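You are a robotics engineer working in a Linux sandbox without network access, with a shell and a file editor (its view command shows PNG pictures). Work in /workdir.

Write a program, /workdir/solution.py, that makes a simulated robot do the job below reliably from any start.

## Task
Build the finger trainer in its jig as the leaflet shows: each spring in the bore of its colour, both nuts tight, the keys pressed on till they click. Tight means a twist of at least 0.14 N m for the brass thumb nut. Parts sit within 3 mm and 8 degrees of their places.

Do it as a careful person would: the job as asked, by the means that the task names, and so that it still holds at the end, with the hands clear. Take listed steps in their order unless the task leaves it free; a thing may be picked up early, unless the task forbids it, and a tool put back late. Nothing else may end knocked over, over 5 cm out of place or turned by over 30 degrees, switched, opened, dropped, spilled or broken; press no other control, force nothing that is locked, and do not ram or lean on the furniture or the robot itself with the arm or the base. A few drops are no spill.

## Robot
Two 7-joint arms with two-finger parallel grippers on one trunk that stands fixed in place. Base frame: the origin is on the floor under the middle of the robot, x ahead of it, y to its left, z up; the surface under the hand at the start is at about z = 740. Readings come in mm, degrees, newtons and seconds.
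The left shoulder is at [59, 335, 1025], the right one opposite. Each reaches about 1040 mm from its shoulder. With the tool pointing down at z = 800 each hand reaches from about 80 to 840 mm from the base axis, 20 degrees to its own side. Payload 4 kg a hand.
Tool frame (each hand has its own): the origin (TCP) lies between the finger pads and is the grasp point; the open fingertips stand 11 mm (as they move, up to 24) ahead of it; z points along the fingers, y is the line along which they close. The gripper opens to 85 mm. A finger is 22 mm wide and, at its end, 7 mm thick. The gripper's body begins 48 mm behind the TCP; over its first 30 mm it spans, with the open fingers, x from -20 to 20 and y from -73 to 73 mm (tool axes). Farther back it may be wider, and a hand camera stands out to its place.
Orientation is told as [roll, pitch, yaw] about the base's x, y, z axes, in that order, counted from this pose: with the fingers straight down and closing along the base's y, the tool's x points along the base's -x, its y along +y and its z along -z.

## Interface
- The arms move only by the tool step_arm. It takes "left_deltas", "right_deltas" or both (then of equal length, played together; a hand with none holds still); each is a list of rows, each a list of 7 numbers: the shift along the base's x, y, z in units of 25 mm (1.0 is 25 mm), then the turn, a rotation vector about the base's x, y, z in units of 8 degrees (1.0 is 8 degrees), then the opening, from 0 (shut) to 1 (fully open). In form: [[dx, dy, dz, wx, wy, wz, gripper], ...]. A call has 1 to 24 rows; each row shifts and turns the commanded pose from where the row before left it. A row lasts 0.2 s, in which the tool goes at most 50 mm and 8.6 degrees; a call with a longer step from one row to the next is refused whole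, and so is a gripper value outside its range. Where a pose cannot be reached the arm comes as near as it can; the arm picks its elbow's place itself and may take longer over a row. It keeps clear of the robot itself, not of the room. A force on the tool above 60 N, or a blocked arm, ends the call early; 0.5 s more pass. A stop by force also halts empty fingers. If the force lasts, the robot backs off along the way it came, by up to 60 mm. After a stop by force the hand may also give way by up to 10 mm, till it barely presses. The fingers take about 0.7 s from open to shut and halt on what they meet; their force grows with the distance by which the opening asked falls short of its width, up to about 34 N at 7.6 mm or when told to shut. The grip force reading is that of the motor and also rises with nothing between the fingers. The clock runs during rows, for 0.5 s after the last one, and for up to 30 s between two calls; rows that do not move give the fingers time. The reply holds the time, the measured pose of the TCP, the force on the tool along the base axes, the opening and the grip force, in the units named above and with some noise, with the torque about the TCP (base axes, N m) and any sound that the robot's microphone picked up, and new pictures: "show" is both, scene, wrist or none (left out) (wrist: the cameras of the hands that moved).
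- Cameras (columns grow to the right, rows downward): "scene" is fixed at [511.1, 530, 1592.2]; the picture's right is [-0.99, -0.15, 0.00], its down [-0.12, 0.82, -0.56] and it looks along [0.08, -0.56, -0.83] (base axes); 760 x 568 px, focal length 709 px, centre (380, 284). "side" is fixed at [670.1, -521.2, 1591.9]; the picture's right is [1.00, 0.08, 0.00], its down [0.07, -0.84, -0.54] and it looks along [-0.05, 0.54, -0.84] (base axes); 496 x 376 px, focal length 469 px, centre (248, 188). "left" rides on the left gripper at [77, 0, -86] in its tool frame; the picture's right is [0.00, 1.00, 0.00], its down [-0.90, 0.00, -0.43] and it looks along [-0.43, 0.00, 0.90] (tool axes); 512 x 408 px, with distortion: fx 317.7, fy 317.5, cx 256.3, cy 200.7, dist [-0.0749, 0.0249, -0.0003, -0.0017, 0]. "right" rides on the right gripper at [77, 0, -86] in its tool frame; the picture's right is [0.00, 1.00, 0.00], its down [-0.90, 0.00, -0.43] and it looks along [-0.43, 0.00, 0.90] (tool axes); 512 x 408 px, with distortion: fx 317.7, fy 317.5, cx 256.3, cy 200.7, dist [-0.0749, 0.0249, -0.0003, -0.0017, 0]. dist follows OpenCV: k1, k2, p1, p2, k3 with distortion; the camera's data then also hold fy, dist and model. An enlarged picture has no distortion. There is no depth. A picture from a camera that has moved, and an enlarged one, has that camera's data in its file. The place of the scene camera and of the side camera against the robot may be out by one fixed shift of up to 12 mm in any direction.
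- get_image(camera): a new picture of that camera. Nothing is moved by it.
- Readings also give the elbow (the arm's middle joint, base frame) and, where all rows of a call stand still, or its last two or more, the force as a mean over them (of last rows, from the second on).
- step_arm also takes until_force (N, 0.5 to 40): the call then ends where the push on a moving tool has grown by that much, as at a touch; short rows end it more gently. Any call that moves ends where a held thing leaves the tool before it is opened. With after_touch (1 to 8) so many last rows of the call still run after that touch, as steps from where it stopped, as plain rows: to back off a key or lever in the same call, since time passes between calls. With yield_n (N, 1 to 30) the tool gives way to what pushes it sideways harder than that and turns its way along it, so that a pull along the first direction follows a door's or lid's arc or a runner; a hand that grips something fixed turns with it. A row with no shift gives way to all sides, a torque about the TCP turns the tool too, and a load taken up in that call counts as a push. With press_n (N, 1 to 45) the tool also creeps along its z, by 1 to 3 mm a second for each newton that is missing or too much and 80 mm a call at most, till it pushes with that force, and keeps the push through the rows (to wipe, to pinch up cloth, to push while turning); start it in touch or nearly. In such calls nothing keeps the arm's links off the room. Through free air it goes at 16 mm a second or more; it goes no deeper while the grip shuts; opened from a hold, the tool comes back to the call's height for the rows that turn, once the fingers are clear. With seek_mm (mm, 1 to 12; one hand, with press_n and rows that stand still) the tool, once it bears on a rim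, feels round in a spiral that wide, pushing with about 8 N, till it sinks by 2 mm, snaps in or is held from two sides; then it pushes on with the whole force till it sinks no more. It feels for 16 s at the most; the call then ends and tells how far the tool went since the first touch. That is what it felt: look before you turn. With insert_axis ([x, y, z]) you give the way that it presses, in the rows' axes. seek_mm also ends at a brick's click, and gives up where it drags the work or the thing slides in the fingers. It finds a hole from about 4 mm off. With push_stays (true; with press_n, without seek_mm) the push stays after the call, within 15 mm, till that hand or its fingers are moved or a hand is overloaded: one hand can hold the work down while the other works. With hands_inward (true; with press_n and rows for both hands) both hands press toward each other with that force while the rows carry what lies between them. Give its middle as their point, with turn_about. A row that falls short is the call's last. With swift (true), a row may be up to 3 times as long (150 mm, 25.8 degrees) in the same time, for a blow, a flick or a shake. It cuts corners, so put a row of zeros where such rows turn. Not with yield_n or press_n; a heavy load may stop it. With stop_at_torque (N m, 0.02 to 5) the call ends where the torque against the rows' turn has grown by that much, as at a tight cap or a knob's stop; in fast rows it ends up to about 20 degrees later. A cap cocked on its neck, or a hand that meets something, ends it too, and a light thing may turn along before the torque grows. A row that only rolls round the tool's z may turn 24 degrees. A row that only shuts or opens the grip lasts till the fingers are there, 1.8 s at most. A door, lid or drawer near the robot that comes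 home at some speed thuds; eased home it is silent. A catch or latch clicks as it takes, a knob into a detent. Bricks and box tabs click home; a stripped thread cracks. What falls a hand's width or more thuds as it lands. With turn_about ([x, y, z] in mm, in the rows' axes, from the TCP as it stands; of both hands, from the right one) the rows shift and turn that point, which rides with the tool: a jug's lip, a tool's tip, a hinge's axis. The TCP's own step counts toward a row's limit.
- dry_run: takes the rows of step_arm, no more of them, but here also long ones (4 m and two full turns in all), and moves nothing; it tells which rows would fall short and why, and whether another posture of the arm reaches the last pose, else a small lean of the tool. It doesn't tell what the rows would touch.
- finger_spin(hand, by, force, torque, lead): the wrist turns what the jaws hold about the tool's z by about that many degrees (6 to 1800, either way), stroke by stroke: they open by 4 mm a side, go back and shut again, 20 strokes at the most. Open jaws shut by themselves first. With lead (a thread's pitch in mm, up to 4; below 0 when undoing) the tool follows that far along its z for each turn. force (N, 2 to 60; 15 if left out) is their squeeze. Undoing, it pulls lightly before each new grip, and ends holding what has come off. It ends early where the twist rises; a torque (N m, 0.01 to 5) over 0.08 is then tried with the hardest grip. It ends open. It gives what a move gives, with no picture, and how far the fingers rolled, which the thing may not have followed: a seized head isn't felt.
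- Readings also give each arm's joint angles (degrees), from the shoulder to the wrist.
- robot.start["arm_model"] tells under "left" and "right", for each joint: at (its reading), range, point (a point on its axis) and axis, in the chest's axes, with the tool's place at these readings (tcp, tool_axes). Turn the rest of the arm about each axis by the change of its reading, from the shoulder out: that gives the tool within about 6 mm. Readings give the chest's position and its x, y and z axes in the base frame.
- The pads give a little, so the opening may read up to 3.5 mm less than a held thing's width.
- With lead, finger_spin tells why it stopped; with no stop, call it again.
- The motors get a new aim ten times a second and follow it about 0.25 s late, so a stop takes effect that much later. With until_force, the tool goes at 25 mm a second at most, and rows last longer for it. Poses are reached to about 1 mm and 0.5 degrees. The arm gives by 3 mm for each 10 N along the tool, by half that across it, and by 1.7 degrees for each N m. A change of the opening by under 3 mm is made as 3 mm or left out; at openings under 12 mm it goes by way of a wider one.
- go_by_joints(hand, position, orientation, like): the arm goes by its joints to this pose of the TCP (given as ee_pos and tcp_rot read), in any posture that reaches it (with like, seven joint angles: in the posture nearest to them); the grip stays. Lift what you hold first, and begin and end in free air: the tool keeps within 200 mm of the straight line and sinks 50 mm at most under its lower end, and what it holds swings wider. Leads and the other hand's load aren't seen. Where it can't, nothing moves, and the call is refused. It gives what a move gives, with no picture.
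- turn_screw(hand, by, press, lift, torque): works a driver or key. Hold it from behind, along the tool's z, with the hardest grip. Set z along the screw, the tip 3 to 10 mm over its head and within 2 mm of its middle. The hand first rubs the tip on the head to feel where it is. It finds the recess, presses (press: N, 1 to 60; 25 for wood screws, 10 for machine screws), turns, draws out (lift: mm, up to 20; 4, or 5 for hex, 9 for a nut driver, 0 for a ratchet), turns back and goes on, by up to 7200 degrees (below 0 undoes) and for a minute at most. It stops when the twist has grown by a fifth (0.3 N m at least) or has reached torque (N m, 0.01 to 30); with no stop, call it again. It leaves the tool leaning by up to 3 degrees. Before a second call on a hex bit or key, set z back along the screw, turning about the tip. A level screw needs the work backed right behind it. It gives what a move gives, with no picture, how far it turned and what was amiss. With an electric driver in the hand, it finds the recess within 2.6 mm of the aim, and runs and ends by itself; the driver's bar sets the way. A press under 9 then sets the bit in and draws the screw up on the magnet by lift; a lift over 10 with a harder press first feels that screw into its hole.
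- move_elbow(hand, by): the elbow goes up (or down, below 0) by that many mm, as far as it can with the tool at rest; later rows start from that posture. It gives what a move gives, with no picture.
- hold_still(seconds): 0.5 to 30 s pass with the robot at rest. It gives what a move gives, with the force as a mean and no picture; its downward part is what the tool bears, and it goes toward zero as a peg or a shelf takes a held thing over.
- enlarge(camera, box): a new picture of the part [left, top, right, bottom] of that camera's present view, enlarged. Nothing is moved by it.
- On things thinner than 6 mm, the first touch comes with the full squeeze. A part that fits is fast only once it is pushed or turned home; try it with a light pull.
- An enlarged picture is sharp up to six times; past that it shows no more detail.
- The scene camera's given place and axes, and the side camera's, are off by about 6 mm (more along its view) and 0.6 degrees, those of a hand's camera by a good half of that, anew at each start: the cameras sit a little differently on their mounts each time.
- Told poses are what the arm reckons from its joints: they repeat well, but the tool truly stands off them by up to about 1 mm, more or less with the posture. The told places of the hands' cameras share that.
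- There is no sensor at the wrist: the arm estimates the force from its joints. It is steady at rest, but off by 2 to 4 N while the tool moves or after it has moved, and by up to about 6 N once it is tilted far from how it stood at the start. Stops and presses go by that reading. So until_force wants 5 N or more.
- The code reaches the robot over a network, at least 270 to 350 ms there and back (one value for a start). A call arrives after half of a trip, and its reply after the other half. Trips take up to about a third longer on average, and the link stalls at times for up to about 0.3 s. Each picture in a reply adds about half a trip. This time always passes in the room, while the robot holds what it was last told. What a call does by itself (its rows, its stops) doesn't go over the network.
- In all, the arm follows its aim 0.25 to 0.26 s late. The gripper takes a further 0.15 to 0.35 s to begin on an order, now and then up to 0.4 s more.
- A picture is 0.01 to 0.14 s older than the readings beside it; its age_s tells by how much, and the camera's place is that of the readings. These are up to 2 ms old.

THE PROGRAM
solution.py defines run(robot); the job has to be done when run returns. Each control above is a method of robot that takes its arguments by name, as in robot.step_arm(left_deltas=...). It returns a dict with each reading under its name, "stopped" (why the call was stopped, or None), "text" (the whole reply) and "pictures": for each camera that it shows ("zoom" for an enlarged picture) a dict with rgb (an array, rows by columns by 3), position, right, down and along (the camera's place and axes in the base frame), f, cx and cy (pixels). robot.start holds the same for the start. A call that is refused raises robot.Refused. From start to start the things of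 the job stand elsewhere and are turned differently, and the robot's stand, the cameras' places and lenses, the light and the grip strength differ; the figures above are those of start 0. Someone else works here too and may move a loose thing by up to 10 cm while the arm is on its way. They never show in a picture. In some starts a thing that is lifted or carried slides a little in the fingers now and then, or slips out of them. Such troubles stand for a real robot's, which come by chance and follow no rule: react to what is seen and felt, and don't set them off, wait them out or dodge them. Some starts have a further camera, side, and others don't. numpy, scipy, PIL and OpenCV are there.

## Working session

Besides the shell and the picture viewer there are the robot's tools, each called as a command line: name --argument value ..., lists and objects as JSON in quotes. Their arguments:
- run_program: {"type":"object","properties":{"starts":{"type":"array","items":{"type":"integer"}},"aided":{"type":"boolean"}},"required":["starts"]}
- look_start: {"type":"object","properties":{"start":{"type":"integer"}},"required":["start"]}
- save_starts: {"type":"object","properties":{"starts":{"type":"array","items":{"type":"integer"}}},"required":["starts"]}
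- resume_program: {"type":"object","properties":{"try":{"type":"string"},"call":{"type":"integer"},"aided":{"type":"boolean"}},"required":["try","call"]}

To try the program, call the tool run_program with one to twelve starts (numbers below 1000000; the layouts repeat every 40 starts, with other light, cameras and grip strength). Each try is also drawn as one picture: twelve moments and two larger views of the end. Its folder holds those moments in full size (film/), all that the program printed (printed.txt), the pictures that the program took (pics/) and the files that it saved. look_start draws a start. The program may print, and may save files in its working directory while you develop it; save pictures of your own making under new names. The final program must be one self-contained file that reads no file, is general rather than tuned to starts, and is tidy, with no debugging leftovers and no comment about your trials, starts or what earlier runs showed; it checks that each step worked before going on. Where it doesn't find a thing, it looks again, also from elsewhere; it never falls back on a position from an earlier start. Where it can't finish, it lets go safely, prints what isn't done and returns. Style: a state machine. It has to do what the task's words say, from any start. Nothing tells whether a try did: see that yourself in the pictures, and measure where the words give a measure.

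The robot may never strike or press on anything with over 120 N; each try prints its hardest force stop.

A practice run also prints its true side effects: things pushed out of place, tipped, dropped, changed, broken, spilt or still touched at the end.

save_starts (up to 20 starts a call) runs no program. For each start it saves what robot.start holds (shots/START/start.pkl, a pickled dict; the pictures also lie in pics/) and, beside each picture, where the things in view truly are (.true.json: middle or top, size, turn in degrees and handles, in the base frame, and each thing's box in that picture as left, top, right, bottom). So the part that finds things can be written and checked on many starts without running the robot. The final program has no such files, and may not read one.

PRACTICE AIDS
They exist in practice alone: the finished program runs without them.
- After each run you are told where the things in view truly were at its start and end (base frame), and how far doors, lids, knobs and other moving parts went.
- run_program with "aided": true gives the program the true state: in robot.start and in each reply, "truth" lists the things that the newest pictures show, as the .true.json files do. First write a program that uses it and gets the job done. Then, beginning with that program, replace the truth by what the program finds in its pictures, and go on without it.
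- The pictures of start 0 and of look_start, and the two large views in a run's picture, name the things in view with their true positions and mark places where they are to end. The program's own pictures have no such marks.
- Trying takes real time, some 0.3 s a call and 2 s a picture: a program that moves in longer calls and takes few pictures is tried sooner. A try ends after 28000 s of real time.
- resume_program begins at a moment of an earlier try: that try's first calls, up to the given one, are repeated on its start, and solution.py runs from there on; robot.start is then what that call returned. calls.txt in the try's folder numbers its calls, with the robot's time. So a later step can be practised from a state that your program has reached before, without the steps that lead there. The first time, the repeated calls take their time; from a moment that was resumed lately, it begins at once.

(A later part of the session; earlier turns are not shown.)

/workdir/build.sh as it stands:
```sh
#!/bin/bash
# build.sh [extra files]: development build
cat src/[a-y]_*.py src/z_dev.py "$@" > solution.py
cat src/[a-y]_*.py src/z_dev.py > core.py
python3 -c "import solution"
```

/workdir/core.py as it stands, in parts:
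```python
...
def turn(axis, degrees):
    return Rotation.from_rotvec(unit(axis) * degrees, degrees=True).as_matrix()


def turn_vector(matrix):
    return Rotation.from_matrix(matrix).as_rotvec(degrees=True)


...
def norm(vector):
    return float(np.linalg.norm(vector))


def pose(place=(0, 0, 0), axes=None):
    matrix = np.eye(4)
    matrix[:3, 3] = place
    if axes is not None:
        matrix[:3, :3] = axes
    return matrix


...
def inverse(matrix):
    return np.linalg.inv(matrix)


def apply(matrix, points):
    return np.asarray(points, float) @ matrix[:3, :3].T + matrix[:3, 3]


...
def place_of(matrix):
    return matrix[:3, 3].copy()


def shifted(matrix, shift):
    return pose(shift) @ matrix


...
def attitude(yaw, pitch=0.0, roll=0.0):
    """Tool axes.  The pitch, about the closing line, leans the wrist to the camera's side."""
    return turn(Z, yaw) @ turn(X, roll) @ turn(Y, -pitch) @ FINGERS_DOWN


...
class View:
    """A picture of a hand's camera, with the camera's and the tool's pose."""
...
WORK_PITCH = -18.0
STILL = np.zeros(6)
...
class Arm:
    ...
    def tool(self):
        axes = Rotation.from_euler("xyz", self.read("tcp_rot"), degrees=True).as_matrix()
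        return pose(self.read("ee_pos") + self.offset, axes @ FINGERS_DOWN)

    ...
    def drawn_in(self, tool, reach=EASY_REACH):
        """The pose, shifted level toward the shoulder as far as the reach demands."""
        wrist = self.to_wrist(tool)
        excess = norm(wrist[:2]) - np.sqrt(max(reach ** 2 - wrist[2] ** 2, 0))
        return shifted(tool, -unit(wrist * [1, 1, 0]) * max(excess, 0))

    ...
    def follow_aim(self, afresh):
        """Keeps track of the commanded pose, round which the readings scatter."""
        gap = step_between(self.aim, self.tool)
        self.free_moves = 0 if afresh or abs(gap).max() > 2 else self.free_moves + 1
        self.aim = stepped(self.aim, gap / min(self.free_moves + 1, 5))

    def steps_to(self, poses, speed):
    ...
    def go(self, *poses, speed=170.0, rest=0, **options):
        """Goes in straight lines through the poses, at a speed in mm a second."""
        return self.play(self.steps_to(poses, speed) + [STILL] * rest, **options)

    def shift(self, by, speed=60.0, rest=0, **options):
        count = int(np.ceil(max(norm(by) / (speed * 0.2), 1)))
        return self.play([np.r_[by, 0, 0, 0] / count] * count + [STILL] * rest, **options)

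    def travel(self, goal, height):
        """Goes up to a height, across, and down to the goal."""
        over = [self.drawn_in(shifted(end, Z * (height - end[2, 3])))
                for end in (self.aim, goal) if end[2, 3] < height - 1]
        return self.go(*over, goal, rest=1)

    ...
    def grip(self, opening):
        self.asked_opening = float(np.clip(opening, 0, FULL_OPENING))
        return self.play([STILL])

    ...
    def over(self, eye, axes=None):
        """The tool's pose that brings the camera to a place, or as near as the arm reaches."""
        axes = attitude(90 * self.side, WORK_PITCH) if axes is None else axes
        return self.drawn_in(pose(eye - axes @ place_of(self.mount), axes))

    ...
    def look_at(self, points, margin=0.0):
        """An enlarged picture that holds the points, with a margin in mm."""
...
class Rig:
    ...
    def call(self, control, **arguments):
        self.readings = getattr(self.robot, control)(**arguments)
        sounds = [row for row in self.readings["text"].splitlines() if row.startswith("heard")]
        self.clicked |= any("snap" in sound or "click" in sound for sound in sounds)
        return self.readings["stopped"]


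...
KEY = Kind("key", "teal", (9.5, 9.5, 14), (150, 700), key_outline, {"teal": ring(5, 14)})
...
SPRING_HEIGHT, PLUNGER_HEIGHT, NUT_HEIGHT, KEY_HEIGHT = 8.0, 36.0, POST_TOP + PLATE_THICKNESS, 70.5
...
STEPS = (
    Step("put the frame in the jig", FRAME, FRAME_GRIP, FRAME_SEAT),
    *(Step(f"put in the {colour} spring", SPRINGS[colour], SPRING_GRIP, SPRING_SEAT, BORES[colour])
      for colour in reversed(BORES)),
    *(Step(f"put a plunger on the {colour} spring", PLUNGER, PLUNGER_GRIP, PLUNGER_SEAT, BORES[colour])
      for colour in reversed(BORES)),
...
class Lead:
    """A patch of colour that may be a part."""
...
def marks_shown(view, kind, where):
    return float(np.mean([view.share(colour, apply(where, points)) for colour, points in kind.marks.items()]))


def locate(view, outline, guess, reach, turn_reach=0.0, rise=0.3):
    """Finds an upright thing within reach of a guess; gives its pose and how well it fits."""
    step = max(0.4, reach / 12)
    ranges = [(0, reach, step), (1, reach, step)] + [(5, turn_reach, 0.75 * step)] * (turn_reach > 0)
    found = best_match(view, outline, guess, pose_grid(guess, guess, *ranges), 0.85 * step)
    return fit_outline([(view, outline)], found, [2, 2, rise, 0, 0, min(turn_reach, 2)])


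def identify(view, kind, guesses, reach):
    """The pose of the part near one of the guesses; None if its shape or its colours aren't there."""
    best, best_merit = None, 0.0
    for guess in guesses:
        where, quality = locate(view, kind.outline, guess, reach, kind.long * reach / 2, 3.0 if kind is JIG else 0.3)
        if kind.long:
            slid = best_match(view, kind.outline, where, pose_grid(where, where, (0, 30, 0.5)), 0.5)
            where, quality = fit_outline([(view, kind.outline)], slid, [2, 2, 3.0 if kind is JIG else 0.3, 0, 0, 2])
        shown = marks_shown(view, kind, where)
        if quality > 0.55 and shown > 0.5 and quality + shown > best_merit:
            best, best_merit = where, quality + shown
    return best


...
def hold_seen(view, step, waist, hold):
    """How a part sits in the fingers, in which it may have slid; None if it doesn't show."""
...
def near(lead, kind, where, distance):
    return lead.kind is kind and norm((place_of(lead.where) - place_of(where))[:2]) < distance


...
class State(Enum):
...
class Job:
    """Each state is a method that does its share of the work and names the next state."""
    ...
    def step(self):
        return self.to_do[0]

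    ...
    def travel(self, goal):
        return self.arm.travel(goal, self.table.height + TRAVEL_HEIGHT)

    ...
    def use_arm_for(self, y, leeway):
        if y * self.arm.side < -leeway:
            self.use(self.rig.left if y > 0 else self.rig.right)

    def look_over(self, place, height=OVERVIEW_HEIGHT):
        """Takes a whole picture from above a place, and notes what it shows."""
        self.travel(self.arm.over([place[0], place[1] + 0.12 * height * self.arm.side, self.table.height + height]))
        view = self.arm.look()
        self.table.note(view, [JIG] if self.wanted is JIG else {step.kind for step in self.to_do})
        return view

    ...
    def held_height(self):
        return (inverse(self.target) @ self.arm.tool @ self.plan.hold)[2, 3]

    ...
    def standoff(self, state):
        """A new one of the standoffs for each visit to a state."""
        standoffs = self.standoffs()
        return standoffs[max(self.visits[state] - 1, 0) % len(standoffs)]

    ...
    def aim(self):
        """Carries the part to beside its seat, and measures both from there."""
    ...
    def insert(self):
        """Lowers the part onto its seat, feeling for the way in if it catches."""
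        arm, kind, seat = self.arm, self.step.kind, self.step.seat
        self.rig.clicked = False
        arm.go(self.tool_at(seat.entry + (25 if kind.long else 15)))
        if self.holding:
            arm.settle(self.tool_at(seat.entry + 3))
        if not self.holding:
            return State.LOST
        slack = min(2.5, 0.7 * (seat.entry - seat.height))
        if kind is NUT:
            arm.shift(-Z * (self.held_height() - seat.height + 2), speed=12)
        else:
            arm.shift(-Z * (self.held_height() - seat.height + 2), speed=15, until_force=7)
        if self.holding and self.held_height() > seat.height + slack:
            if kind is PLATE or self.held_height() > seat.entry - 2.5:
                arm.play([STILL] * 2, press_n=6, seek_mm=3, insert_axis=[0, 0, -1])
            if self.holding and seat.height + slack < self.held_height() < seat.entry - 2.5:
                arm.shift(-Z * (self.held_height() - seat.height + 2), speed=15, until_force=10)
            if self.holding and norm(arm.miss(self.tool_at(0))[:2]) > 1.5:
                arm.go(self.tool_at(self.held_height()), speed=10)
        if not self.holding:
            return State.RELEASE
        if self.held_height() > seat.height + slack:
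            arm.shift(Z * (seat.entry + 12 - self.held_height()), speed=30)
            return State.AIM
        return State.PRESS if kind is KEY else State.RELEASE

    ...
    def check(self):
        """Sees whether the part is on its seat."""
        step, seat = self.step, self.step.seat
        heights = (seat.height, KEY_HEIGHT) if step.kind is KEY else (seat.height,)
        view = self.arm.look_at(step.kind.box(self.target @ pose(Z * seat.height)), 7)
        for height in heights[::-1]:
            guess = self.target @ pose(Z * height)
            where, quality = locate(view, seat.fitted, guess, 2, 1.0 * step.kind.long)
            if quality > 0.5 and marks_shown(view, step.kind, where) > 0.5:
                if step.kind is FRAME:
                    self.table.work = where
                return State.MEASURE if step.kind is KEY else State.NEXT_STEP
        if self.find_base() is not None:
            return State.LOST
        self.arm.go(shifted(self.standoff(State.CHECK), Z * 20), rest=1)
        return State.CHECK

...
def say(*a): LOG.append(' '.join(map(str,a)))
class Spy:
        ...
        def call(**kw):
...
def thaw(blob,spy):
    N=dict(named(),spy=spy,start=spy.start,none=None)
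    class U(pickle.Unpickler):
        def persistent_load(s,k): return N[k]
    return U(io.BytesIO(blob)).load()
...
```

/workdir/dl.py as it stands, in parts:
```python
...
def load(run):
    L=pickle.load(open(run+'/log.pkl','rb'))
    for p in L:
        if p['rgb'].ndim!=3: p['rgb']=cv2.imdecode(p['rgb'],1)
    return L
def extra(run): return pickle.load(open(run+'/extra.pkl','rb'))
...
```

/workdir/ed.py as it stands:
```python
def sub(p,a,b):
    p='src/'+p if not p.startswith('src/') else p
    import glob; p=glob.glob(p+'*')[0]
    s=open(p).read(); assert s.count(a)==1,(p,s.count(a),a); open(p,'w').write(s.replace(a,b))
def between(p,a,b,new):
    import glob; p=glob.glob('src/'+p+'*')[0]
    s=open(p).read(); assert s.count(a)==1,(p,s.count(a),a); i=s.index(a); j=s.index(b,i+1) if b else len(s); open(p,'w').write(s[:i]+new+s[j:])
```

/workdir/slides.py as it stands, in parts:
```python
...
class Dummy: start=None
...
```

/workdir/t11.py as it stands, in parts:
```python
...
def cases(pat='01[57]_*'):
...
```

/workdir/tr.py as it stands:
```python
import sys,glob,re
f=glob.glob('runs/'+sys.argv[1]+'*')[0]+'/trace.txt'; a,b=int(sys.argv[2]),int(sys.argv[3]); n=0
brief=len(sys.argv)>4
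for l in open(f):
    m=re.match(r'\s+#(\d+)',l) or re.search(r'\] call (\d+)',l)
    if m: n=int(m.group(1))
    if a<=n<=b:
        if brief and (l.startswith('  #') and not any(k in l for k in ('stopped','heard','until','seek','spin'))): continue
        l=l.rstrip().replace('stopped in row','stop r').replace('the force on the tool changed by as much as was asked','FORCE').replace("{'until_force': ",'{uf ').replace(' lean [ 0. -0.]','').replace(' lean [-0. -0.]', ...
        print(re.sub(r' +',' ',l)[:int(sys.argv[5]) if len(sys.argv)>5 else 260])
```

```bash
cd /workdir && cat > t12.py <<'E'
from t11 import *
S=collections.defaultdict(list); seen=collections.Counter()
for name,job,v in cases():
    k=job.step.kind.name.split()[-1]; seen[k]+=1
    if seen[k]%3!=1 and k in('spring','plunger','key') : continue
    pl=job.plan; ref=hold_seen(v,job.step,pl.waist,pl.hold); W=v.tool@ref; piv=pose(apply(W,pl.waist),v.tool[:3,:3])
    for tag,M in [('dn3',pose(3*Z)),('dn6',pose(6*Z)),('dn10',pose(10*Z))]+[(f'x{x}',pose(v.tool[:3,0]*x)) for x in (3,-3)]+[(f'r{a}',piv@pose(axes=turn(Y,a))@inverse(piv)) for a in (5,-5,12,-12)]:
        h=hold_seen(v,job.step,pl.waist,inverse(v.tool)@M@W)
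        if h is None: S[k,tag].append((np.nan,)*3); continue
        d=place_of(v.tool@h)-place_of(W); S[k,tag].append((norm(d[:2]),abs(d[2]),norm(turn_vector(h[:3,:3]@ref[:3,:3].T))))
for k in seen:
    print(k)
    for (k2,tag),v in S.items():
        if k2==k: v=np.array(v); print('  ',tag,'none',int(np.isnan(v[:,0]).sum()),'/',len(v),'med',np.nanmedian(v,0).round(1),'max',np.nanmax(v,0).round(1))
E
python3 t12.py 2>/dev/null
```

```text
frame
   dn3 none 0 / 8 med [0.1 0.1 0.1] max [1.  1.1 0.9]
   dn6 none 0 / 8 med [0.1 0.1 0.1] max [0.3 0.3 0.2]
   dn10 none 0 / 8 med [0.1 0.1 0.1] max [0.4 0.4 0.3]
   x3 none 0 / 8 med [0.1 0.1 0.1] max [0.4 0.4 0.3]
   x-3 none 0 / 8 med [0.1 0.1 0.1] max [0.3 0.3 0.3]
   r5 none 0 / 8 med [0. 0. 0.] max [0.2 0.1 0.3]
   r-5 none 0 / 8 med [0.  0.1 0.1] max [0.2 0.2 0.2]
   r12 none 0 / 8 med [0.1 0.1 0.1] max [4.8 2.3 7.3]
   r-12 none 0 / 8 med [0.1 0.1 0.1] max [0.3 0.4 0.3]
spring
   dn3 none 0 / 11 med [0.6 2.7 0.9] max [0.7 3.  1. ]
   dn6 none 0 / 11 med [0.7 3.4 1.1] max [1.3 6.  1.6]
   dn10 none 0 / 11 med [1.  4.8 1.7] max [ 2.2 10.1  3.3]
   x3 none 0 / 11 med [0.3 1.4 2.7] max [0.5 2.5 3.8]
   x-3 none 0 / 11 med [0.3 0.6 1.4] max [1.6 4.7 4. ]
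   r5 none 0 / 11 med [0.1 0.2 0.2] max [3.6 1.  5.8]
   r-5 none 0 / 11 med [0.1 0.3 0.2] max [1.8 0.7 2.8]
   r12 none 0 / 11 med [0.8 0.7 1.4] max [ 7.3  4.3 12.5]
   r-12 none 0 / 11 med [ 6.7  1.  10.4] max [ 7.6  4.6 11.9]
plunger
   dn3 none 0 / 10 med [0.4 2.3 0.6] max [0.9 2.8 1.3]
   dn6 none 0 / 10 med [0.9 3.8 1.2] max [ 4.4  6.1 21.2]
   dn10 none 0 / 10 med [2.9 4.4 5.6] max [ 4.2 10.6 19.6]
   x3 none 0 / 10 med [0.7 1.2 0.7] max [ 8.4  2.  22. ]
   x-3 none 0 / 10 med [0.5 0.9 0.7] max [1.5 3.7 7.4]
   r5 none 0 / 10 med [0.  0.1 0.1] max [3.2 0.3 4.4]
   r-5 none 0 / 10 med [0.1 0.1 0.1] max [0.2 0.2 0.3]
   r12 none 0 / 10 med [0.2 0.3 0.2] max [ 8.1  6.3 11.4]
   r-12 none 0 / 10 med [0.4 0.6 0.3] max [ 7.6  2.1 21.8]
plate
   dn3 none 0 / 5 med [0. 0. 0.] max [0.  0.3 0.3]
   dn6 none 2 / 5 med [0. 0. 0.] max [0. 0. 0.]
   dn10 none 3 / 5 med [0. 0. 0.] max [0.  0.  0.1]
   x3 none 0 / 5 med [0. 0. 0.] max [0.1 0.1 0.1]
   x-3 none 0 / 5 med [0. 0. 0.] max [0.1 0.1 0.1]
   r5 none 0 / 5 med [0.  0.1 0.1] max [0.1 0.2 0.2]
   r-5 none 0 / 5 med [0.  0.  0.1] max [0.1 0.1 0.2]
   r12 none 0 / 5 med [0. 0. 0.] max [0.1 0.1 0.1]
   r-12 none 0 / 5 med [0.  0.1 0.1] max [0.1 0.3 0.5]
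nut
   dn3 none 0 / 6 med [0.3 1.3 0.1] max [0.7 2.4 0.6]
   dn6 none 0 / 6 med [0.1 0.4 0.2] max [0.4 0.9 0.6]
   dn10 none 0 / 6 med [0.1 0.6 0.1] max [0.5 1.7 0.6]
   x3 none 0 / 6 med [0.1 0.4 0.2] max [0.4 0.9 0.6]
   x-3 none 0 / 6 med [0.2 0.7 0.2] max [2.6 1.4 5.6]
   r5 none 0 / 6 med [0.6 0.5 1.1] max [2.1 0.8 4.4]
   r-5 none 0 / 6 med [0.  0.2 0.1] max [0.  0.4 0.1]
   r12 none 0 / 6 med [0.9 0.7 1.8] max [2.2 1.1 4.8]
   r-12 none 0 / 6 med [2.1 0.2 4.9] max [ 5.5  2.4 10.8]
key
   dn3 none 0 / 4 med [0.3 2.1 3.1] max [0.4 2.2 3.1]
   dn6 none 0 / 4 med [0.3 2.4 5. ] max [0.3 2.6 5.2]
   dn10 none 0 / 4 med [0.3 2.  3.2] max [0.5 2.9 4.4]
   x3 none 0 / 4 med [0.3 3.3 7.2] max [0.4 4.4 9.8]
   x-3 none 0 / 4 med [ 0.3  5.  12.3] max [ 0.4  5.3 14. ]
   r5 none 0 / 4 med [0.  0.6 1.6] max [0.  0.6 1.7]
   r-5 none 0 / 4 med [0.1 0.6 1.1] max [0.1 0.6 1.2]
   r12 none 0 / 4 med [0.2 3.4 8.7] max [ 0.4  5.5 14.6]
   r-12 none 0 / 4 med [0.1 1.3 2.7] max [0.3 2.1 3.3]
```

```bash
cd /workdir && cat > t13.py <<'E'
import sys,glob,core,dl,pickle,numpy as np,collections
from core import *
from slides import Dummy
S=collections.defaultdict(list)
for run in sorted(glob.glob('runs/01[57]_*')):
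    L=pickle.load(open(run+'/log.pkl','rb')); E=dl.extra(run)
    for n,b in sorted(E['states'].items()):
        try: job,st=thaw(b,Dummy())
        except Exception as e: continue
        if st is State.CHECK:
            pics=[p for p in L if p['call']==n+1]
            if not pics: continue
            p=dict(pics[0]); p['rgb']=cv2.imdecode(p['rgb'],1); v=View(p,p['mount'],p['opening'],p['mat']); step=job.step; seat=step.seat
            g=job.target@pose(Z*(KEY_HEIGHT if step.kind is KEY else seat.height))
            w,q=locate(v,seat.fitted,g,2,1.0*step.kind.long)
            S[step.kind.name.split()[-1]].append(f"{q:.2f}/{marks_shown(v,step.kind,w):.2f}"+(f"({run[5:]}@{n} d{norm(place_of(w)-place_of(g)):.1f})" if q<.7 or norm(place_of(w)-place_of(g))>1.2 else ''))
for k,v in S.items(): print(k,*v)
E
python3 t13.py; grep -h "nut_outline.*marks" runs/017*/trace.txt | awk '{print $(NF-2),$NF}' | tr '\n' ';'; echo; for s in 2 7; do python3 tr.py 017_start$s 0 9999 b | grep -n -A14 "PICK \[press on the key over the yellow" | head -24 | cut -c1-220; done
```

```text
frame 0.89/1.00 0.86/1.00 0.91/1.00 0.83/1.00 0.86/1.00 0.87/1.00 0.88/1.00 0.91/1.00
spring 1.00/1.00 1.00/1.00 1.00/1.00 1.00/1.00 1.00/1.00 1.00/1.00 1.00/1.00 1.00/1.00 1.00/1.00 1.00/1.00 1.00/1.00 1.00/1.00 1.00/1.00 1.00/1.00 1.00/1.00 1.00/1.00 1.00/1.00 1.00/1.00 1.00/1.00 1.00/1.00 1.00/1.00 1.00/1.00 1.00/1.00 1.00/1.00 1.00/1.00 1.00/1.00 1.00/1.00 1.00/1.00 1.00/1.00 1.00/1.00 1.00/1.00 1.00/1.00
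plunger 0.96/1.00 1.00/1.00 0.87/1.00 0.94/1.00(015_start0@193 d1.3) 1.00/1.00 0.96/1.00 0.96/1.00 0.96/1.00 0.98/1.00 0.89/1.00 0.59/0.62(017_start2@170 d1.3) 0.98/1.00 0.98/1.00 0.98/1.00 0.96/1.00 0.93/1.00 0.35/0.00(017_start5@163 d0.9) 0.93/1.00 0.48/0.88(017_start5@218 d2.4) 0.56/1.00(017_start5@244 d2.5) 0.96/1.00 0.96/1.00 0.96/1.00 1.00/1.00 0.87/1.00 0.83/1.00 0.98/1.00
plate 0.66/1.00(017_start2@219 d0.5) 0.97/1.00 1.00/1.00
nut 0.84/0.50 0.97/0.92 0.82/0.58 0.89/1.00 0.87/0.58(017_start7@233 d1.3) 0.92/1.00
key 1.00/1.00 0.50/1.00(017_start2@358 d2.7) 0.59/1.00(017_start2@361 d2.4) 1.00/1.00 1.00/1.00 1.00/1.00(017_start3@328 d1.2) 1.00/1.00 0.75/1.00(017_start3@376 d1.3) 1.00/1.00 1.00/1.00 1.00/1.00 1.00/1.00 1.00/1.00
q0.96 1.00;q0.91 1.00;q0.96 1.00;q1.00 0.42;q0.96 1.00;q0.93 1.00;q0.89 1.00;q0.89 1.00;q0.96 1.00;q0.93 0.75;q0.93 1.00;q0.89 1.00;q0.91 1.00;q0.98 0.50;q0.91 1.00;q0.98 1.00;
319:PICK [press on the key over the yellow spring] call 307 t=825
320- fit90 pic99 key [ 671.36 -126.6 740.42] yaw -75.0 q0.39 marks 0.00
321- TRUTH [([638, -126, 747], -88, 0), ([556, -236, 747], -76, 0), ([678, -199, 747], -91, 0), ([739, -241, 747], -120, 0)]
322-FIND [press on the key over the yellow spring] call 309 t=828
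323-FIND [press on the key over the yellow spring] call 311 t=831
324- fit91 pic102 key [ 639.12 -125.45 740.39] yaw -0.0 q0.93 marks 1.00
325- plan right [-105. -18. 0.] flip 0 stretch 565 cpu 0.1
326:PICK [press on the key over the yellow spring] call 314 t=833
327- fit92 pic103 key [ 638.96 -126. 740.57] yaw -105.0 q0.98 marks 1.00
328- #317 839.6 r 8x [ -0.1 -0.6 -31.7] {uf 8} -> [636.3, -133.1, 767.3] [-0.2, 18.1, -105.2] F[0.7, -0.3, 2.2] w32.1
329- TRUTH [([639, -126, 779], -88, 0), ([556, -236, 747], -76, 0), ([678, -199, 747], -91, 0), ([739, -241, 747], -120, 0)]
330-AIM [press on the key over the yellow spring] call 319 t=842
331- fit93 pic104 key [700.39 25.8 878.46] yaw -90.3 lean [-0.1 -2. ] q0.95
332- hold change [ 0.43 0.03 -0.32] [-0.05 1.86 -0.02]
333- fit94 pic105 plunger_top [700.76 32.28 786.79] yaw -90.3 q1.00
334- TRUTH [([700, 25, 885], -74, 0), ([556, -236, 747], -76, 0), ([678, -199, 747], -91, 0), ([739, -241, 747], -120, 0)]
335-INSERT [press on the key over the yellow spring] call 322 t=845
336- #325 850.4 r 3x [ 0. 0. -7.5] {uf 7} -> [700.2, 25.9, 854.7] [-0.4, 16.3, -90.6] F[1.4, -1.1, 5.6] w18.8
337- held at [-0.53 -0.17 76.2 ]
338- TRUTH [([700, 32, 833], -74, 2), ([556, -236, 747], -76, 0), ([678, -199, 747], -91, 0), ([739, -241, 747], -120, 0)]
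339-PRESS [press on the key over the yellow spring] call 325 t=850
340- #327 852.9 r 2x [-0.6 0. -4. ] -> [700.6, 25.7, 850] [-0.2, 16.5, -90.6] F[0.3, -2.2, 8.2] w18.8 heard: snap
309:PICK [press on the key over the yellow spring] call 299 t=824
310- fit85 pic96 key [ 639.13 -132.9 740.23] yaw -90.0 q0.39 marks 0.00
311- TRUTH [([666, -175, 747], -85, 0), ([619, -251, 747], -116, 0), ([620, -168, 747], -96, 0), ([548, -171, 747], -76, 0)]
312-FIND [press on the key over the yellow spring] call 301 t=827
313-FIND [press on the key over the yellow spring] call 303 t=830
314- fit86 pic99 key [ 620.83 -167.58 740.25] yaw -0.0 q0.98 marks 1.00
315- plan right [-135. -18. 0.] flip 0 stretch 501 cpu 0.1
316:PICK [press on the key over the yellow spring] call 306 t=832
317- fit87 pic100 key [ 620.43 -167.87 740.43] yaw -135.0 q0.98 marks 1.00
318- #309 838.6 r 8x [ -0.4 -0.2 -31.8] {uf 8} -> [615.3, -172.9, 769.2] [0.1, 18.2, -135] F[0.4, -1.3, 0] w32.0
319- TRUTH [([666, -175, 747], -85, 0), ([619, -251, 747], -116, 0), ([620, -168, 779], -96, 0), ([548, -171, 747], -76, 0)]
320-AIM [press on the key over the yellow spring] call 311 t=842
321- fit88 pic101 key [700.89 24.09 879.18] yaw -90.5 lean [-0.3 -1.6] q0.98
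322- hold change [-0.13 -0. -0.49] [-0.05 1.4 -0.01]
323- fit89 pic102 plunger_top [699.39 31.83 786.56] yaw -90.4 q0.96
324- TRUTH [([666, -175, 747], -85, 0), ([619, -251, 747], -116, 0), ([699, 25, 886], -52, 0), ([548, -171, 747], -76, 0)]
325-INSERT [press on the key over the yellow spring] call 314 t=845
326- #320 853.0 r 3x [ 0. 0. -7.5] {uf 7} -> [699.6, 25.3, 855.1] [0.1, 16.6, -90.5] F[-0.7, 0.2, 4.5] w18.7
327- held at [ 0.19 0.43 76.42]
328- TRUTH [([666, -175, 747], -85, 0), ([619, -251, 747], -116, 0), ([699, 32, 833], -52, 2), ([548, -171, 747], -76, 0)]
329-PRESS [press on the key over the yellow spring] call 320 t=853
330- #323 856.8 r 2x [-0.6 -0.6 -4. ] -> [699.9, 25.5, 848.9] [0.4, 16.9, -90.4] F[-0.9, -1.2, 10.6] w18.7 heard: snap
```

```bash
cd /workdir && python3 - <<'E'
from ed import *
sub('e','if quality > 0.55 and shown > 0.5 and','if quality > 0.6 and shown > 0.3 and')
sub('g','if quality > 0.5 and marks_shown(view, step.kind, where) > 0.5:','if quality > 0.68 and marks_shown(view, step.kind, where) > 0.3:')
sub('g','''        if self.held_height() > seat.height + slack:
            arm.shift(Z * (seat.entry + 12''','''        if self.held_height() > max(seat.height + slack, (seat.entry + seat.height) / 2):
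            arm.shift(Z * (seat.entry + 12''')
E
cat > x_drop.py <<'E'
def tweak(job,state):
    spy=job.rig.robot; seed=int(abs(spy.start['left_ee_pos'][0]*10+spy.start['right_ee_pos'][1]*10)); rng=np.random.default_rng(seed)
    keep=[0,5,10][seed%3]; spy.extra['drops']=[]; aim=Job.aim; say('KEEP',keep); spy.notes.append(f'keep{keep}')
    def aim2(job):
        k=len(STEPS)-len(job.to_do)
        if k<keep: return aim(job)
        arm=job.arm; so=job.standoff(State.AIM); kind=job.step.kind
        arm.go(arm.drawn_in(shifted(arm.aim,Z*(so[2,3]-arm.aim[2,3]))))
        spy.get_image(camera='scene'); before=[t['centre'] for t in spy.truth if kind.name in t['name']]
        steps=arm.steps_to([so],170)+[STILL]*4; cut=int(min(rng.uniform(.2,1.3),1)*(len(steps)-4))
        rows=[[*map(float,s/[25,25,25,8,8,8]),(arm.asked_opening if i<cut-1 else job.step.grip.opening)/85] for i,s in enumerate(steps)]
        for i in range(0,len(rows),24): job.rig.call('step_arm',**{f'{arm.name}_deltas':rows[i:i+24]})
        arm.asked_opening=job.step.grip.opening; arm.follow_aim(True)
        job.look_over(place_of(arm.tool),330); spy.get_image(camera='scene')
        c=[t for t in spy.truth if kind.name in t['name'] and all(norm(np.subtract(t['centre'],b))>3 for b in before)]
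        say('DROP',kind.name,cut,len(steps)-4,c)
        if c:
            P=np.array(c[0]['centre'],float); job.use_arm_for(P[1],20); arm=job.arm; idx=[]; R=kind.size[0]+8 if kind.long else 32
            job.look_over(P); idx.append(len(spy.log)-1); arm.look_at(P,R); idx.append(len(spy.log)-1)
            for lean in (turn(Y,-25),turn(X,-25*arm.side)):
                job.travel(arm.over(P+lean@Z*270,turn(turn_vector(lean),15)@attitude(90*arm.side,WORK_PITCH))); arm.look_at(P,R); idx.append(len(spy.log)-1)
            spy.extra['drops'].append((kind.name,c[0],idx,job.table.jig,job.table.work)); spy.notes.append(f"{kind.name[-5:]}{c[0]['centre']}t{c[0]['tilt']}")
            job.table.false_leads.append(Lead(kind,pose(P),True)); job.table.leads=[l for l in job.table.leads if not near(l,kind,pose(P),25)]
        else: spy.notes.append(f'{kind.name[-5:]}?')
        return State.NEXT_STEP
    Job.aim=aim2
    Job.tighten=lambda job: State.NEXT_STEP
E
./build.sh x_drop.py; python3 - <<'E'
import pickle
for i in range(40):
    s=pickle.load(open(f'/workdir/shots/{i}/start.pkl','rb')); print(i,int(abs(s['left_ee_pos'][0]*10+s['right_ee_pos'][1]*10))%3,end='; ')
E
```

```text
0 2; 1 0; 2 1; 3 0; 4 2; 5 2; 6 0; 7 0; 8 1; 9 1; 10 0; 11 2; 12 2; 13 0; 14 1; 15 2; 16 2; 17 1; 18 0; 19 1; 20 2; 21 2; 22 2; 23 1; 24 0; 25 0; 26 0; 27 0; 28 2; 29 2; 30 0; 31 1; 32 0; 33 2; 34 1; 35 1; 36 2; 37 2; 38 0; 39 0; 
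```

run_program --starts '[9,10,11,13,14,18]' --aided true

```text
start 9: the program ran to its end; ended at 569 s after 384 calls; force stops 0; side effects: none; picture: runs/018_start9/film.png
truly, at the start (base frame, mm): black trainer frame middle [783.0, 171.0, 775.0], turned -105.0 degrees; silver guide plate middle [819.0, -23.0, 755.0], turned -105.0 degrees; yellow spring middle [596.0, 140.0, 776.0], turned -127.0 degrees; white plunger middle [614.0, 252.0, 765.0], turned -127.0 degrees; red spring middle [657.0, 220.0, 776.0], turned -127.0 degrees; white plunger middle [584.0, 212.0, 765.0], turned -127.0 degrees; green spring middle [566.0, 100.0, 776.0], turned -127.0 degrees; white plunger middle [553.0, 172.0, 765.0], turned -127.0 degrees; blue spring middle [627.0, 180.0, 776.0], turned -127.0 degrees; white plunger middle [523.0, 132.0, 765.0], turned -127.0 degrees; teal finger key middle [561.0, -168.0, 747.0], turned -54.0 degrees; teal finger key middle [649.0, -201.0, 747.0], turned -118.0 degrees; teal finger key middle [757.0, -181.0, 747.0], turned -113.0 degrees; teal finger key middle [615.0, -115.0, 747.0], turned -58.0 degrees; brass thumb nut middle [641.0, -313.0, 752.0], turned -55.0 degrees; brass thumb nut middle [687.0, -340.0, 752.0], turned -75.0 degrees
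truly, at the end (base frame, mm): black trainer frame middle [701.0, 0.0, 785.0], turned -90.0 degrees; silver guide plate middle [618.0, -39.0, 743.0], turned -89.0 degrees; yellow spring middle [701.0, 33.0, 778.0], turned -133.0 degrees; white plunger middle [620.0, 63.0, 746.0], turned 170.0 degrees; red spring middle [701.0, 11.0, 778.0], turned -128.0 degrees; white plunger middle [562.0, 15.0, 746.0], turned -54.0 degrees; green spring middle [701.0, -11.0, 778.0], turned -129.0 degrees; white plunger middle [584.0, -13.0, 746.0], turned -110.0 degrees; blue spring middle [701.0, -33.0, 778.0], turned -127.0 degrees; white plunger middle [589.0, -53.0, 746.0], turned -170.0 degrees; teal finger key middle [572.0, -149.0, 747.0], turned -58.0 degrees; teal finger key middle [572.0, -126.0, 749.0], turned 66.0 degrees; teal finger key middle [807.0, 17.0, 747.0], turned 134.0 degrees; teal finger key middle [640.0, -57.0, 749.0], turned 91.0 degrees; brass thumb nut middle [696.0, -161.0, 749.0], turned 93.0 degrees; brass thumb nut middle [524.0, -149.0, 752.0], turned -112.0 degrees
The finger trainer is built.
keep5 0:FIND>FIND@22 unger[645.0, -13.0, 746.0]t97 unger[610.0, 1.0, 746.0]t97 7:FIND>FIND@178 unger[587.0, 6.0, 746.0]t97 unger[620.0, 63.0, 746.0]t97 9:FIND>FIND@223 plate[635.0, -43.0, 749.0]t9 nut[696.0, -161.0, 749.0]t90 nut[524.0, -149.0, 752.0]t0 key[807.0, 17.0, 747.0]t180 key[572.0, -126.0, 749.0]t90 key[640.0, -57.0, 749.0]t90 key[572.0, -149.0, 747.0]t0 | sim 569s real 609s calls 384

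start 10: the program ran to its end; ended at 490 s after 342 calls; force stops 0; side effects: none; picture: runs/018_start10/film.png
truly, at the start (base frame, mm): black trainer frame middle [848.0, 148.0, 775.0], turned -89.0 degrees; silver guide plate middle [835.0, -63.0, 755.0], turned -100.0 degrees; yellow spring middle [593.0, 242.0, 776.0], turned -91.0 degrees; white plunger middle [542.0, 343.0, 765.0], turned -91.0 degrees; red spring middle [596.0, 342.0, 776.0], turned -91.0 degrees; white plunger middle [540.0, 293.0, 765.0], turned -91.0 degrees; green spring middle [592.0, 192.0, 776.0], turned -91.0 degrees; white plunger middle [539.0, 243.0, 765.0], turned -91.0 degrees; blue spring middle [594.0, 292.0, 776.0], turned -91.0 degrees; white plunger middle [538.0, 193.0, 765.0], turned -91.0 degrees; teal finger key middle [559.0, -130.0, 747.0], turned -129.0 degrees; teal finger key middle [671.0, -224.0, 747.0], turned -104.0 degrees; teal finger key middle [731.0, -136.0, 747.0], turned -119.0 degrees; teal finger key middle [770.0, -198.0, 747.0], turned -96.0 degrees; brass thumb nut middle [594.0, -267.0, 752.0], turned -76.0 degrees; brass thumb nut middle [613.0, -310.0, 752.0], turned -61.0 degrees
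truly, at the end (base frame, mm): black trainer frame middle [594.0, 20.0, 752.0], turned -90.0 degrees; silver guide plate middle [779.0, -57.0, 751.0], turned -103.0 degrees; yellow spring middle [705.0, 165.0, 747.0], turned 99.0 degrees; white plunger middle [805.0, 76.0, 746.0], turned -68.0 degrees; red spring middle [680.0, 187.0, 747.0], turned 91.0 degrees; white plunger middle [704.0, 55.0, 756.0], turned 8.0 degrees; green spring middle [796.0, -81.0, 746.0], turned -128.0 degrees; white plunger middle [647.0, 108.0, 746.0], turned -15.0 degrees; blue spring middle [654.0, 213.0, 747.0], turned -105.0 degrees; white plunger middle [639.0, 72.0, 746.0], turned 19.0 degrees; teal finger key middle [559.0, -130.0, 747.0], turned -129.0 degrees; teal finger key middle [671.0, -224.0, 747.0], turned -104.0 degrees; teal finger key middle [731.0, -136.0, 747.0], turned -119.0 degrees; teal finger key middle [770.0, -198.0, 747.0], turned -96.0 degrees; brass thumb nut middle [474.0, -72.0, 749.0], turned -11.0 degrees; brass thumb nut middle [616.0, -388.0, 749.0], turned 9.0 degrees
Stopped: the nut is nowhere to be seen. Not done: put on the nut at the round end; tighten the nut at the square end; tighten the nut at the round end; press on the key over the yellow spring; press on the key over the red spring; press on the key over the green spring; press on the key over the blue spring
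keep0 frame[595.0, 20.0, 752.0]t90 pring[654.0, 213.0, 747.0]t90 pring[783.0, -80.0, 747.0]t90 pring[681.0, 169.0, 747.0]t90 pring[705.0, 165.0, 747.0]t90 unger[642.0, 79.0, 746.0]t97 unger[647.0, 108.0, 746.0]t97 7:FIND>FIND@170 unger[704.0, 55.0, 756.0]t97 unger[805.0, 76.0, 746.0]t97 9:FIND>FIND@215 plate[779.0, -57.0, 751.0]t46 10:FIND>FIND@240 nut[474.0, -72.0, 749.0]t90 11:PICK>FIND@275 11:FIND>FIND@277 11:FIND>FIND@280 11:FIND>FIND@296 11:FIND>FIND@302 11:FIND>FIND@307 11:FIND>FIND@319 11:FIND>FIND@322 11:FIND>FIND@331 11:FIND>FIND@339 | sim 490s real 506s calls 342

start 11: the program ran to its end; ended at 520 s after 358 calls; force stops 0; side effects: none; picture: runs/018_start11/film.png
truly, at the start (base frame, mm): black trainer frame middle [780.0, 163.0, 775.0], turned -65.0 degrees; silver guide plate middle [798.0, -125.0, 755.0], turned -92.0 degrees; yellow spring middle [606.0, 196.0, 776.0], turned -117.0 degrees; white plunger middle [602.0, 310.0, 765.0], turned -117.0 degrees; red spring middle [651.0, 285.0, 776.0], turned -117.0 degrees; white plunger middle [580.0, 265.0, 765.0], turned -117.0 degrees; green spring middle [584.0, 151.0, 776.0], turned -117.0 degrees; white plunger middle [558.0, 220.0, 765.0], turned -117.0 degrees; blue spring middle [628.0, 241.0, 776.0], turned -117.0 degrees; white plunger middle [535.0, 175.0, 765.0], turned -117.0 degrees; teal finger key middle [646.0, -135.0, 747.0], turned -108.0 degrees; teal finger key middle [629.0, -263.0, 747.0], turned -90.0 degrees; teal finger key middle [738.0, -167.0, 747.0], turned -59.0 degrees; teal finger key middle [746.0, -233.0, 747.0], turned -129.0 degrees; brass thumb nut middle [615.0, -182.0, 752.0], turned -77.0 degrees; brass thumb nut middle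 [593.0, -314.0, 752.0], turned -121.0 degrees
truly, at the end (base frame, mm): black trainer frame middle [700.0, 0.0, 785.0], turned -90.0 degrees; silver guide plate middle [701.0, 1.0, 806.0], turned -90.0 degrees; yellow spring middle [701.0, 33.0, 778.0], turned -116.0 degrees; white plunger middle [700.0, 34.0, 807.0], turned -117.0 degrees; red spring middle [700.0, 11.0, 778.0], turned -116.0 degrees; white plunger middle [700.0, 12.0, 807.0], turned -116.0 degrees; green spring middle [700.0, -10.0, 778.0], turned -101.0 degrees; white plunger middle [701.0, -10.0, 807.0], turned -116.0 degrees; blue spring middle [701.0, -33.0, 778.0], turned -116.0 degrees; white plunger middle [700.0, -32.0, 807.0], turned -117.0 degrees; teal finger key middle [896.0, -22.0, 747.0], turned -164.0 degrees; teal finger key middle [451.0, -48.0, 749.0], turned -47.0 degrees; teal finger key middle [878.0, -52.0, 749.0], turned 69.0 degrees; teal finger key middle [846.0, -282.0, 747.0], turned 128.0 degrees; brass thumb nut middle [651.0, -79.0, 752.0], turned -64.0 degrees; brass thumb nut middle [735.0, -242.0, 749.0], turned 175.0 degrees
The finger trainer is built.
keep10 2:AIM>LOST@68 9:FIND>FIND@208 nut[651.0, -79.0, 752.0]t0 nut[735.0, -242.0, 749.0]t90 key[896.0, -22.0, 747.0]t180 key[878.0, -52.0, 749.0]t90 key[846.0, -282.0, 747.0]t180 key[451.0, -48.0, 749.0]t90 | sim 520s real 587s calls 358

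start 13: the program ran to its end; ended at 187 s after 136 calls; force stops 0; side effects: none; picture: runs/018_start13/film.png
truly, at the start (base frame, mm): black trainer frame middle [812.0, 63.0, 775.0], turned -96.0 degrees; silver guide plate middle [812.0, -116.0, 755.0], turned -86.0 degrees; yellow spring middle [618.0, 116.0, 776.0], turned -92.0 degrees; white plunger middle [568.0, 218.0, 765.0], turned -92.0 degrees; red spring middle [622.0, 216.0, 776.0], turned -92.0 degrees; white plunger middle [566.0, 168.0, 765.0], turned -92.0 degrees; green spring middle [616.0, 66.0, 776.0], turned -92.0 degrees; white plunger middle [564.0, 119.0, 765.0], turned -92.0 degrees; blue spring middle [620.0, 166.0, 776.0], turned -92.0 degrees; white plunger middle [562.0, 69.0, 765.0], turned -92.0 degrees; teal finger key middle [592.0, -71.0, 747.0], turned -63.0 degrees; teal finger key middle [622.0, -163.0, 747.0], turned -74.0 degrees; teal finger key middle [712.0, -169.0, 747.0], turned -105.0 degrees; teal finger key middle [697.0, -221.0, 747.0], turned -92.0 degrees; brass thumb nut middle [626.0, -322.0, 752.0], turned -101.0 degrees; brass thumb nut middle [611.0, -228.0, 752.0], turned -67.0 degrees
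truly, at the end (base frame, mm): black trainer frame middle [624.0, 27.0, 769.0], turned -108.0 degrees; silver guide plate middle [812.0, -116.0, 755.0], turned -86.0 degrees; yellow spring middle [618.0, 116.0, 776.0], turned -93.0 degrees; white plunger middle [568.0, 219.0, 765.0], turned -93.0 degrees; red spring middle [622.0, 216.0, 776.0], turned -93.0 degrees; white plunger middle [566.0, 169.0, 765.0], turned -93.0 degrees; green spring middle [491.0, 118.0, 747.0], turned 10.0 degrees; white plunger middle [564.0, 119.0, 765.0], turned -93.0 degrees; blue spring middle [797.0, 57.0, 747.0], turned -29.0 degrees; white plunger middle [561.0, 69.0, 765.0], turned -88.0 degrees; teal finger key middle [592.0, -71.0, 747.0], turned -63.0 degrees; teal finger key middle [622.0, -163.0, 747.0], turned -74.0 degrees; teal finger key middle [712.0, -169.0, 747.0], turned -105.0 degrees; teal finger key middle [697.0, -221.0, 747.0], turned -92.0 degrees; brass thumb nut middle [626.0, -322.0, 752.0], turned -101.0 degrees; brass thumb nut middle [611.0, -228.0, 752.0], turned -67.0 degrees
Stopped: too many tries to find. Not done: put in the green spring; put in the red spring; put in the yellow spring; put a plunger on the blue spring; put a plunger on the green spring; put a plunger on the red spring; put a plunger on the yellow spring; put on the guide plate; put on the nut at the square end; put on the nut at the round end; tighten the nut at the square end; tighten the nut at the round end; press on the key over the yellow spring; press on the key over the red spring; press on the key over the green spring; press on the key over the blue spring
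keep0 frame[623.0, 27.0, 769.0]t73 pring[797.0, 57.0, 747.0]t90 2:FIND>FIND@62 2:FIND>FIND@79 2:FIND>FIND@81 2:FIND>FIND@83 2:FIND>FIND@85 2:FIND>FIND@87 2:FIND>FIND@89 2:FIND>FIND@91 2:FIND>FIND@93 2:FIND>FIND@95 2:FIND>FIND@97 2:FIND>FIND@99 2:FIND>FIND@101 2:FIND>FIND@103 2:FIND>FIND@105 2:FIND>FIND@107 2:FIND>FIND@109 2:FIND>FIND@111 2:FIND>FIND@113 2:FIND>FIND@115 2:FIND>FIND@117 2:FIND>FIND@119 2:FIND>FIND@121 2:FIND>FIND@123 2:FIND>FIND@125 2:FIND>FIND@127 2:FIND>FIND@129 2:FIND>FIND@131 2:FIND>FIND@133 2:FIND>FIND@135 | sim 186s real 196s calls 136

start 14: the program ran to its end; ended at 208 s after 91 calls; force stops 0; side effects: none; picture: runs/018_start14/film.png
truly, at the start (base frame, mm): black trainer frame middle [834.0, 82.0, 775.0], turned -97.0 degrees; silver guide plate middle [812.0, -139.0, 755.0], turned -61.0 degrees; yellow spring middle [626.0, 268.0, 776.0], turned -60.0 degrees; white plunger middle [530.0, 328.0, 765.0], turned -60.0 degrees; red spring middle [577.0, 355.0, 776.0], turned -60.0 degrees; white plunger middle [554.0, 285.0, 765.0], turned -60.0 degrees; green spring middle [650.0, 225.0, 776.0], turned -60.0 degrees; white plunger middle [579.0, 241.0, 765.0], turned -60.0 degrees; blue spring middle [601.0, 312.0, 776.0], turned -60.0 degrees; white plunger middle [603.0, 198.0, 765.0], turned -60.0 degrees; teal finger key middle [549.0, -182.0, 747.0], turned -119.0 degrees; teal finger key middle [671.0, -229.0, 747.0], turned -116.0 degrees; teal finger key middle [717.0, -185.0, 747.0], turned -97.0 degrees; teal finger key middle [633.0, -169.0, 747.0], turned -81.0 degrees; brass thumb nut middle [573.0, -275.0, 752.0], turned -121.0 degrees; brass thumb nut middle [786.0, -252.0, 752.0],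 turned -97.0 degrees
truly, at the end (base frame, mm): black trainer frame middle [786.0, 114.0, 752.0], turned -71.0 degrees; silver guide plate middle [812.0, -139.0, 755.0], turned -61.0 degrees; yellow spring middle [626.0, 268.0, 776.0], turned -60.0 degrees; white plunger middle [530.0, 328.0, 765.0], turned -60.0 degrees; red spring middle [577.0, 355.0, 776.0], turned -60.0 degrees; white plunger middle [554.0, 285.0, 765.0], turned -60.0 degrees; green spring middle [650.0, 225.0, 776.0], turned -60.0 degrees; white plunger middle [579.0, 241.0, 765.0], turned -60.0 degrees; blue spring middle [601.0, 312.0, 776.0], turned -60.0 degrees; white plunger middle [603.0, 198.0, 765.0], turned -60.0 degrees; teal finger key middle [549.0, -182.0, 747.0], turned -119.0 degrees; teal finger key middle [671.0, -229.0, 747.0], turned -116.0 degrees; teal finger key middle [717.0, -185.0, 747.0], turned -97.0 degrees; teal finger key middle [633.0, -169.0, 747.0], turned -81.0 degrees; brass thumb nut middle [573.0, -275.0, 752.0], turned -121.0 degrees; brass thumb nut middle [786.0, -252.0, 752.0], turned -97.0 degrees
Stopped: too many tries to aim. Not done: put the frame in the jig; put in the blue spring; put in the green spring; put in the red spring; put in the yellow spring; put a plunger on the blue spring; put a plunger on the green spring; put a plunger on the red spring; put a plunger on the yellow spring; put on the guide plate; put on the nut at the square end; put on the nut at the round end; tighten the nut at the square end; tighten the nut at the round end; press on the key over the yellow spring; press on the key over the red spring; press on the key over the green spring; press on the key over the blue spring
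keep5 0:INSERT>AIM@38 0:INSERT>AIM@50 0:INSERT>AIM@59 0:INSERT>AIM@71 0:AIM>AIM@73 0:AIM>AIM@75 0:AIM>AIM@77 0:AIM>AIM@79 0:AIM>AIM@81 0:AIM>AIM@83 | sim 207s real 244s calls 91

start 18: the program ran to its end; ended at 675 s after 449 calls; force stops 0; side effects: none; picture: runs/018_start18/film.png
truly, at the start (base frame, mm): black trainer frame middle [810.0, 150.0, 775.0], turned -85.0 degrees; silver guide plate middle [793.0, -65.0, 755.0], turned -111.0 degrees; yellow spring middle [632.0, 194.0, 776.0], turned -113.0 degrees; white plunger middle [622.0, 307.0, 765.0], turned -113.0 degrees; red spring middle [671.0, 286.0, 776.0], turned -113.0 degrees; white plunger middle [602.0, 261.0, 765.0], turned -113.0 degrees; green spring middle [612.0, 148.0, 776.0], turned -113.0 degrees; white plunger middle [582.0, 216.0, 765.0], turned -113.0 degrees; blue spring middle [651.0, 240.0, 776.0], turned -113.0 degrees; white plunger middle [562.0, 170.0, 765.0], turned -113.0 degrees; teal finger key middle [702.0, -143.0, 747.0], turned -54.0 degrees; teal finger key middle [542.0, -212.0, 747.0], turned -93.0 degrees; teal finger key middle [636.0, -56.0, 747.0], turned -98.0 degrees; teal finger key middle [728.0, -283.0, 747.0], turned -86.0 degrees; brass thumb nut middle [555.0, -254.0, 752.0], turned -113.0 degrees; brass thumb nut middle [647.0, -336.0, 752.0], turned -64.0 degrees
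truly, at the end (base frame, mm): black trainer frame middle [808.0, 115.0, 752.0], turned -105.0 degrees; silver guide plate middle [614.0, -23.0, 753.0], turned -39.0 degrees; yellow spring middle [702.0, 46.0, 757.0], turned -2.0 degrees; white plunger middle [758.0, -36.0, 749.0], turned 124.0 degrees; red spring middle [686.0, 145.0, 760.0], turned -96.0 degrees; white plunger middle [594.0, 18.0, 746.0], turned -106.0 degrees; green spring middle [534.0, 31.0, 747.0], turned -29.0 degrees; white plunger middle [593.0, 93.0, 746.0], turned -124.0 degrees; blue spring middle [702.0, -31.0, 770.0], turned -97.0 degrees; white plunger middle [637.0, 20.0, 746.0], turned 91.0 degrees; teal finger key middle [538.0, 136.0, 747.0], turned -41.0 degrees; teal finger key middle [875.0, -35.0, 749.0], turned -26.0 degrees; teal finger key middle [650.0, -38.0, 747.0], turned -75.0 degrees; teal finger key middle [834.0, -158.0, 749.0], turned 161.0 degrees; brass thumb nut middle [602.0, -151.0, 752.0], turned -112.0 degrees; brass thumb nut middle [595.0, -343.0, 749.0], turned 64.0 degrees
The finger trainer is built.
keep0 frame[808.0, 115.0, 752.0]t90 pring[702.0, -31.0, 770.0]t0 pring[534.0, 31.0, 747.0]t90 pring[686.0, 145.0, 760.0]t0 pring[698.0, 46.0, 757.0]t90 unger[610.0, -15.0, 746.0]t97 unger[600.0, 93.0, 746.0]t97 7:FIND>FIND@170 unger[589.0, 16.0, 746.0]t97 unger[748.0, -20.0, 751.0]t69 plate[614.0, -23.0, 753.0]t14 nut[602.0, -151.0, 752.0]t0 nut[595.0, -343.0, 749.0]t90 key[538.0, 136.0, 747.0]t0 key[780.0, 9.0, 747.0]t0 key[834.0, -158.0, 749.0]t90 17:FIND>FIND@361 17:PICK>FIND@371 17:PICK>FIND@379 17:PICK>FIND@387 17:PICK>FIND@395 17:PICK>FIND@403 17:PICK>FIND@411 17:PICK>FIND@419 17:PICK>FIND@427 key[875.0, -35.0, 749.0]t90 | sim 674s real 677s calls 449
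```

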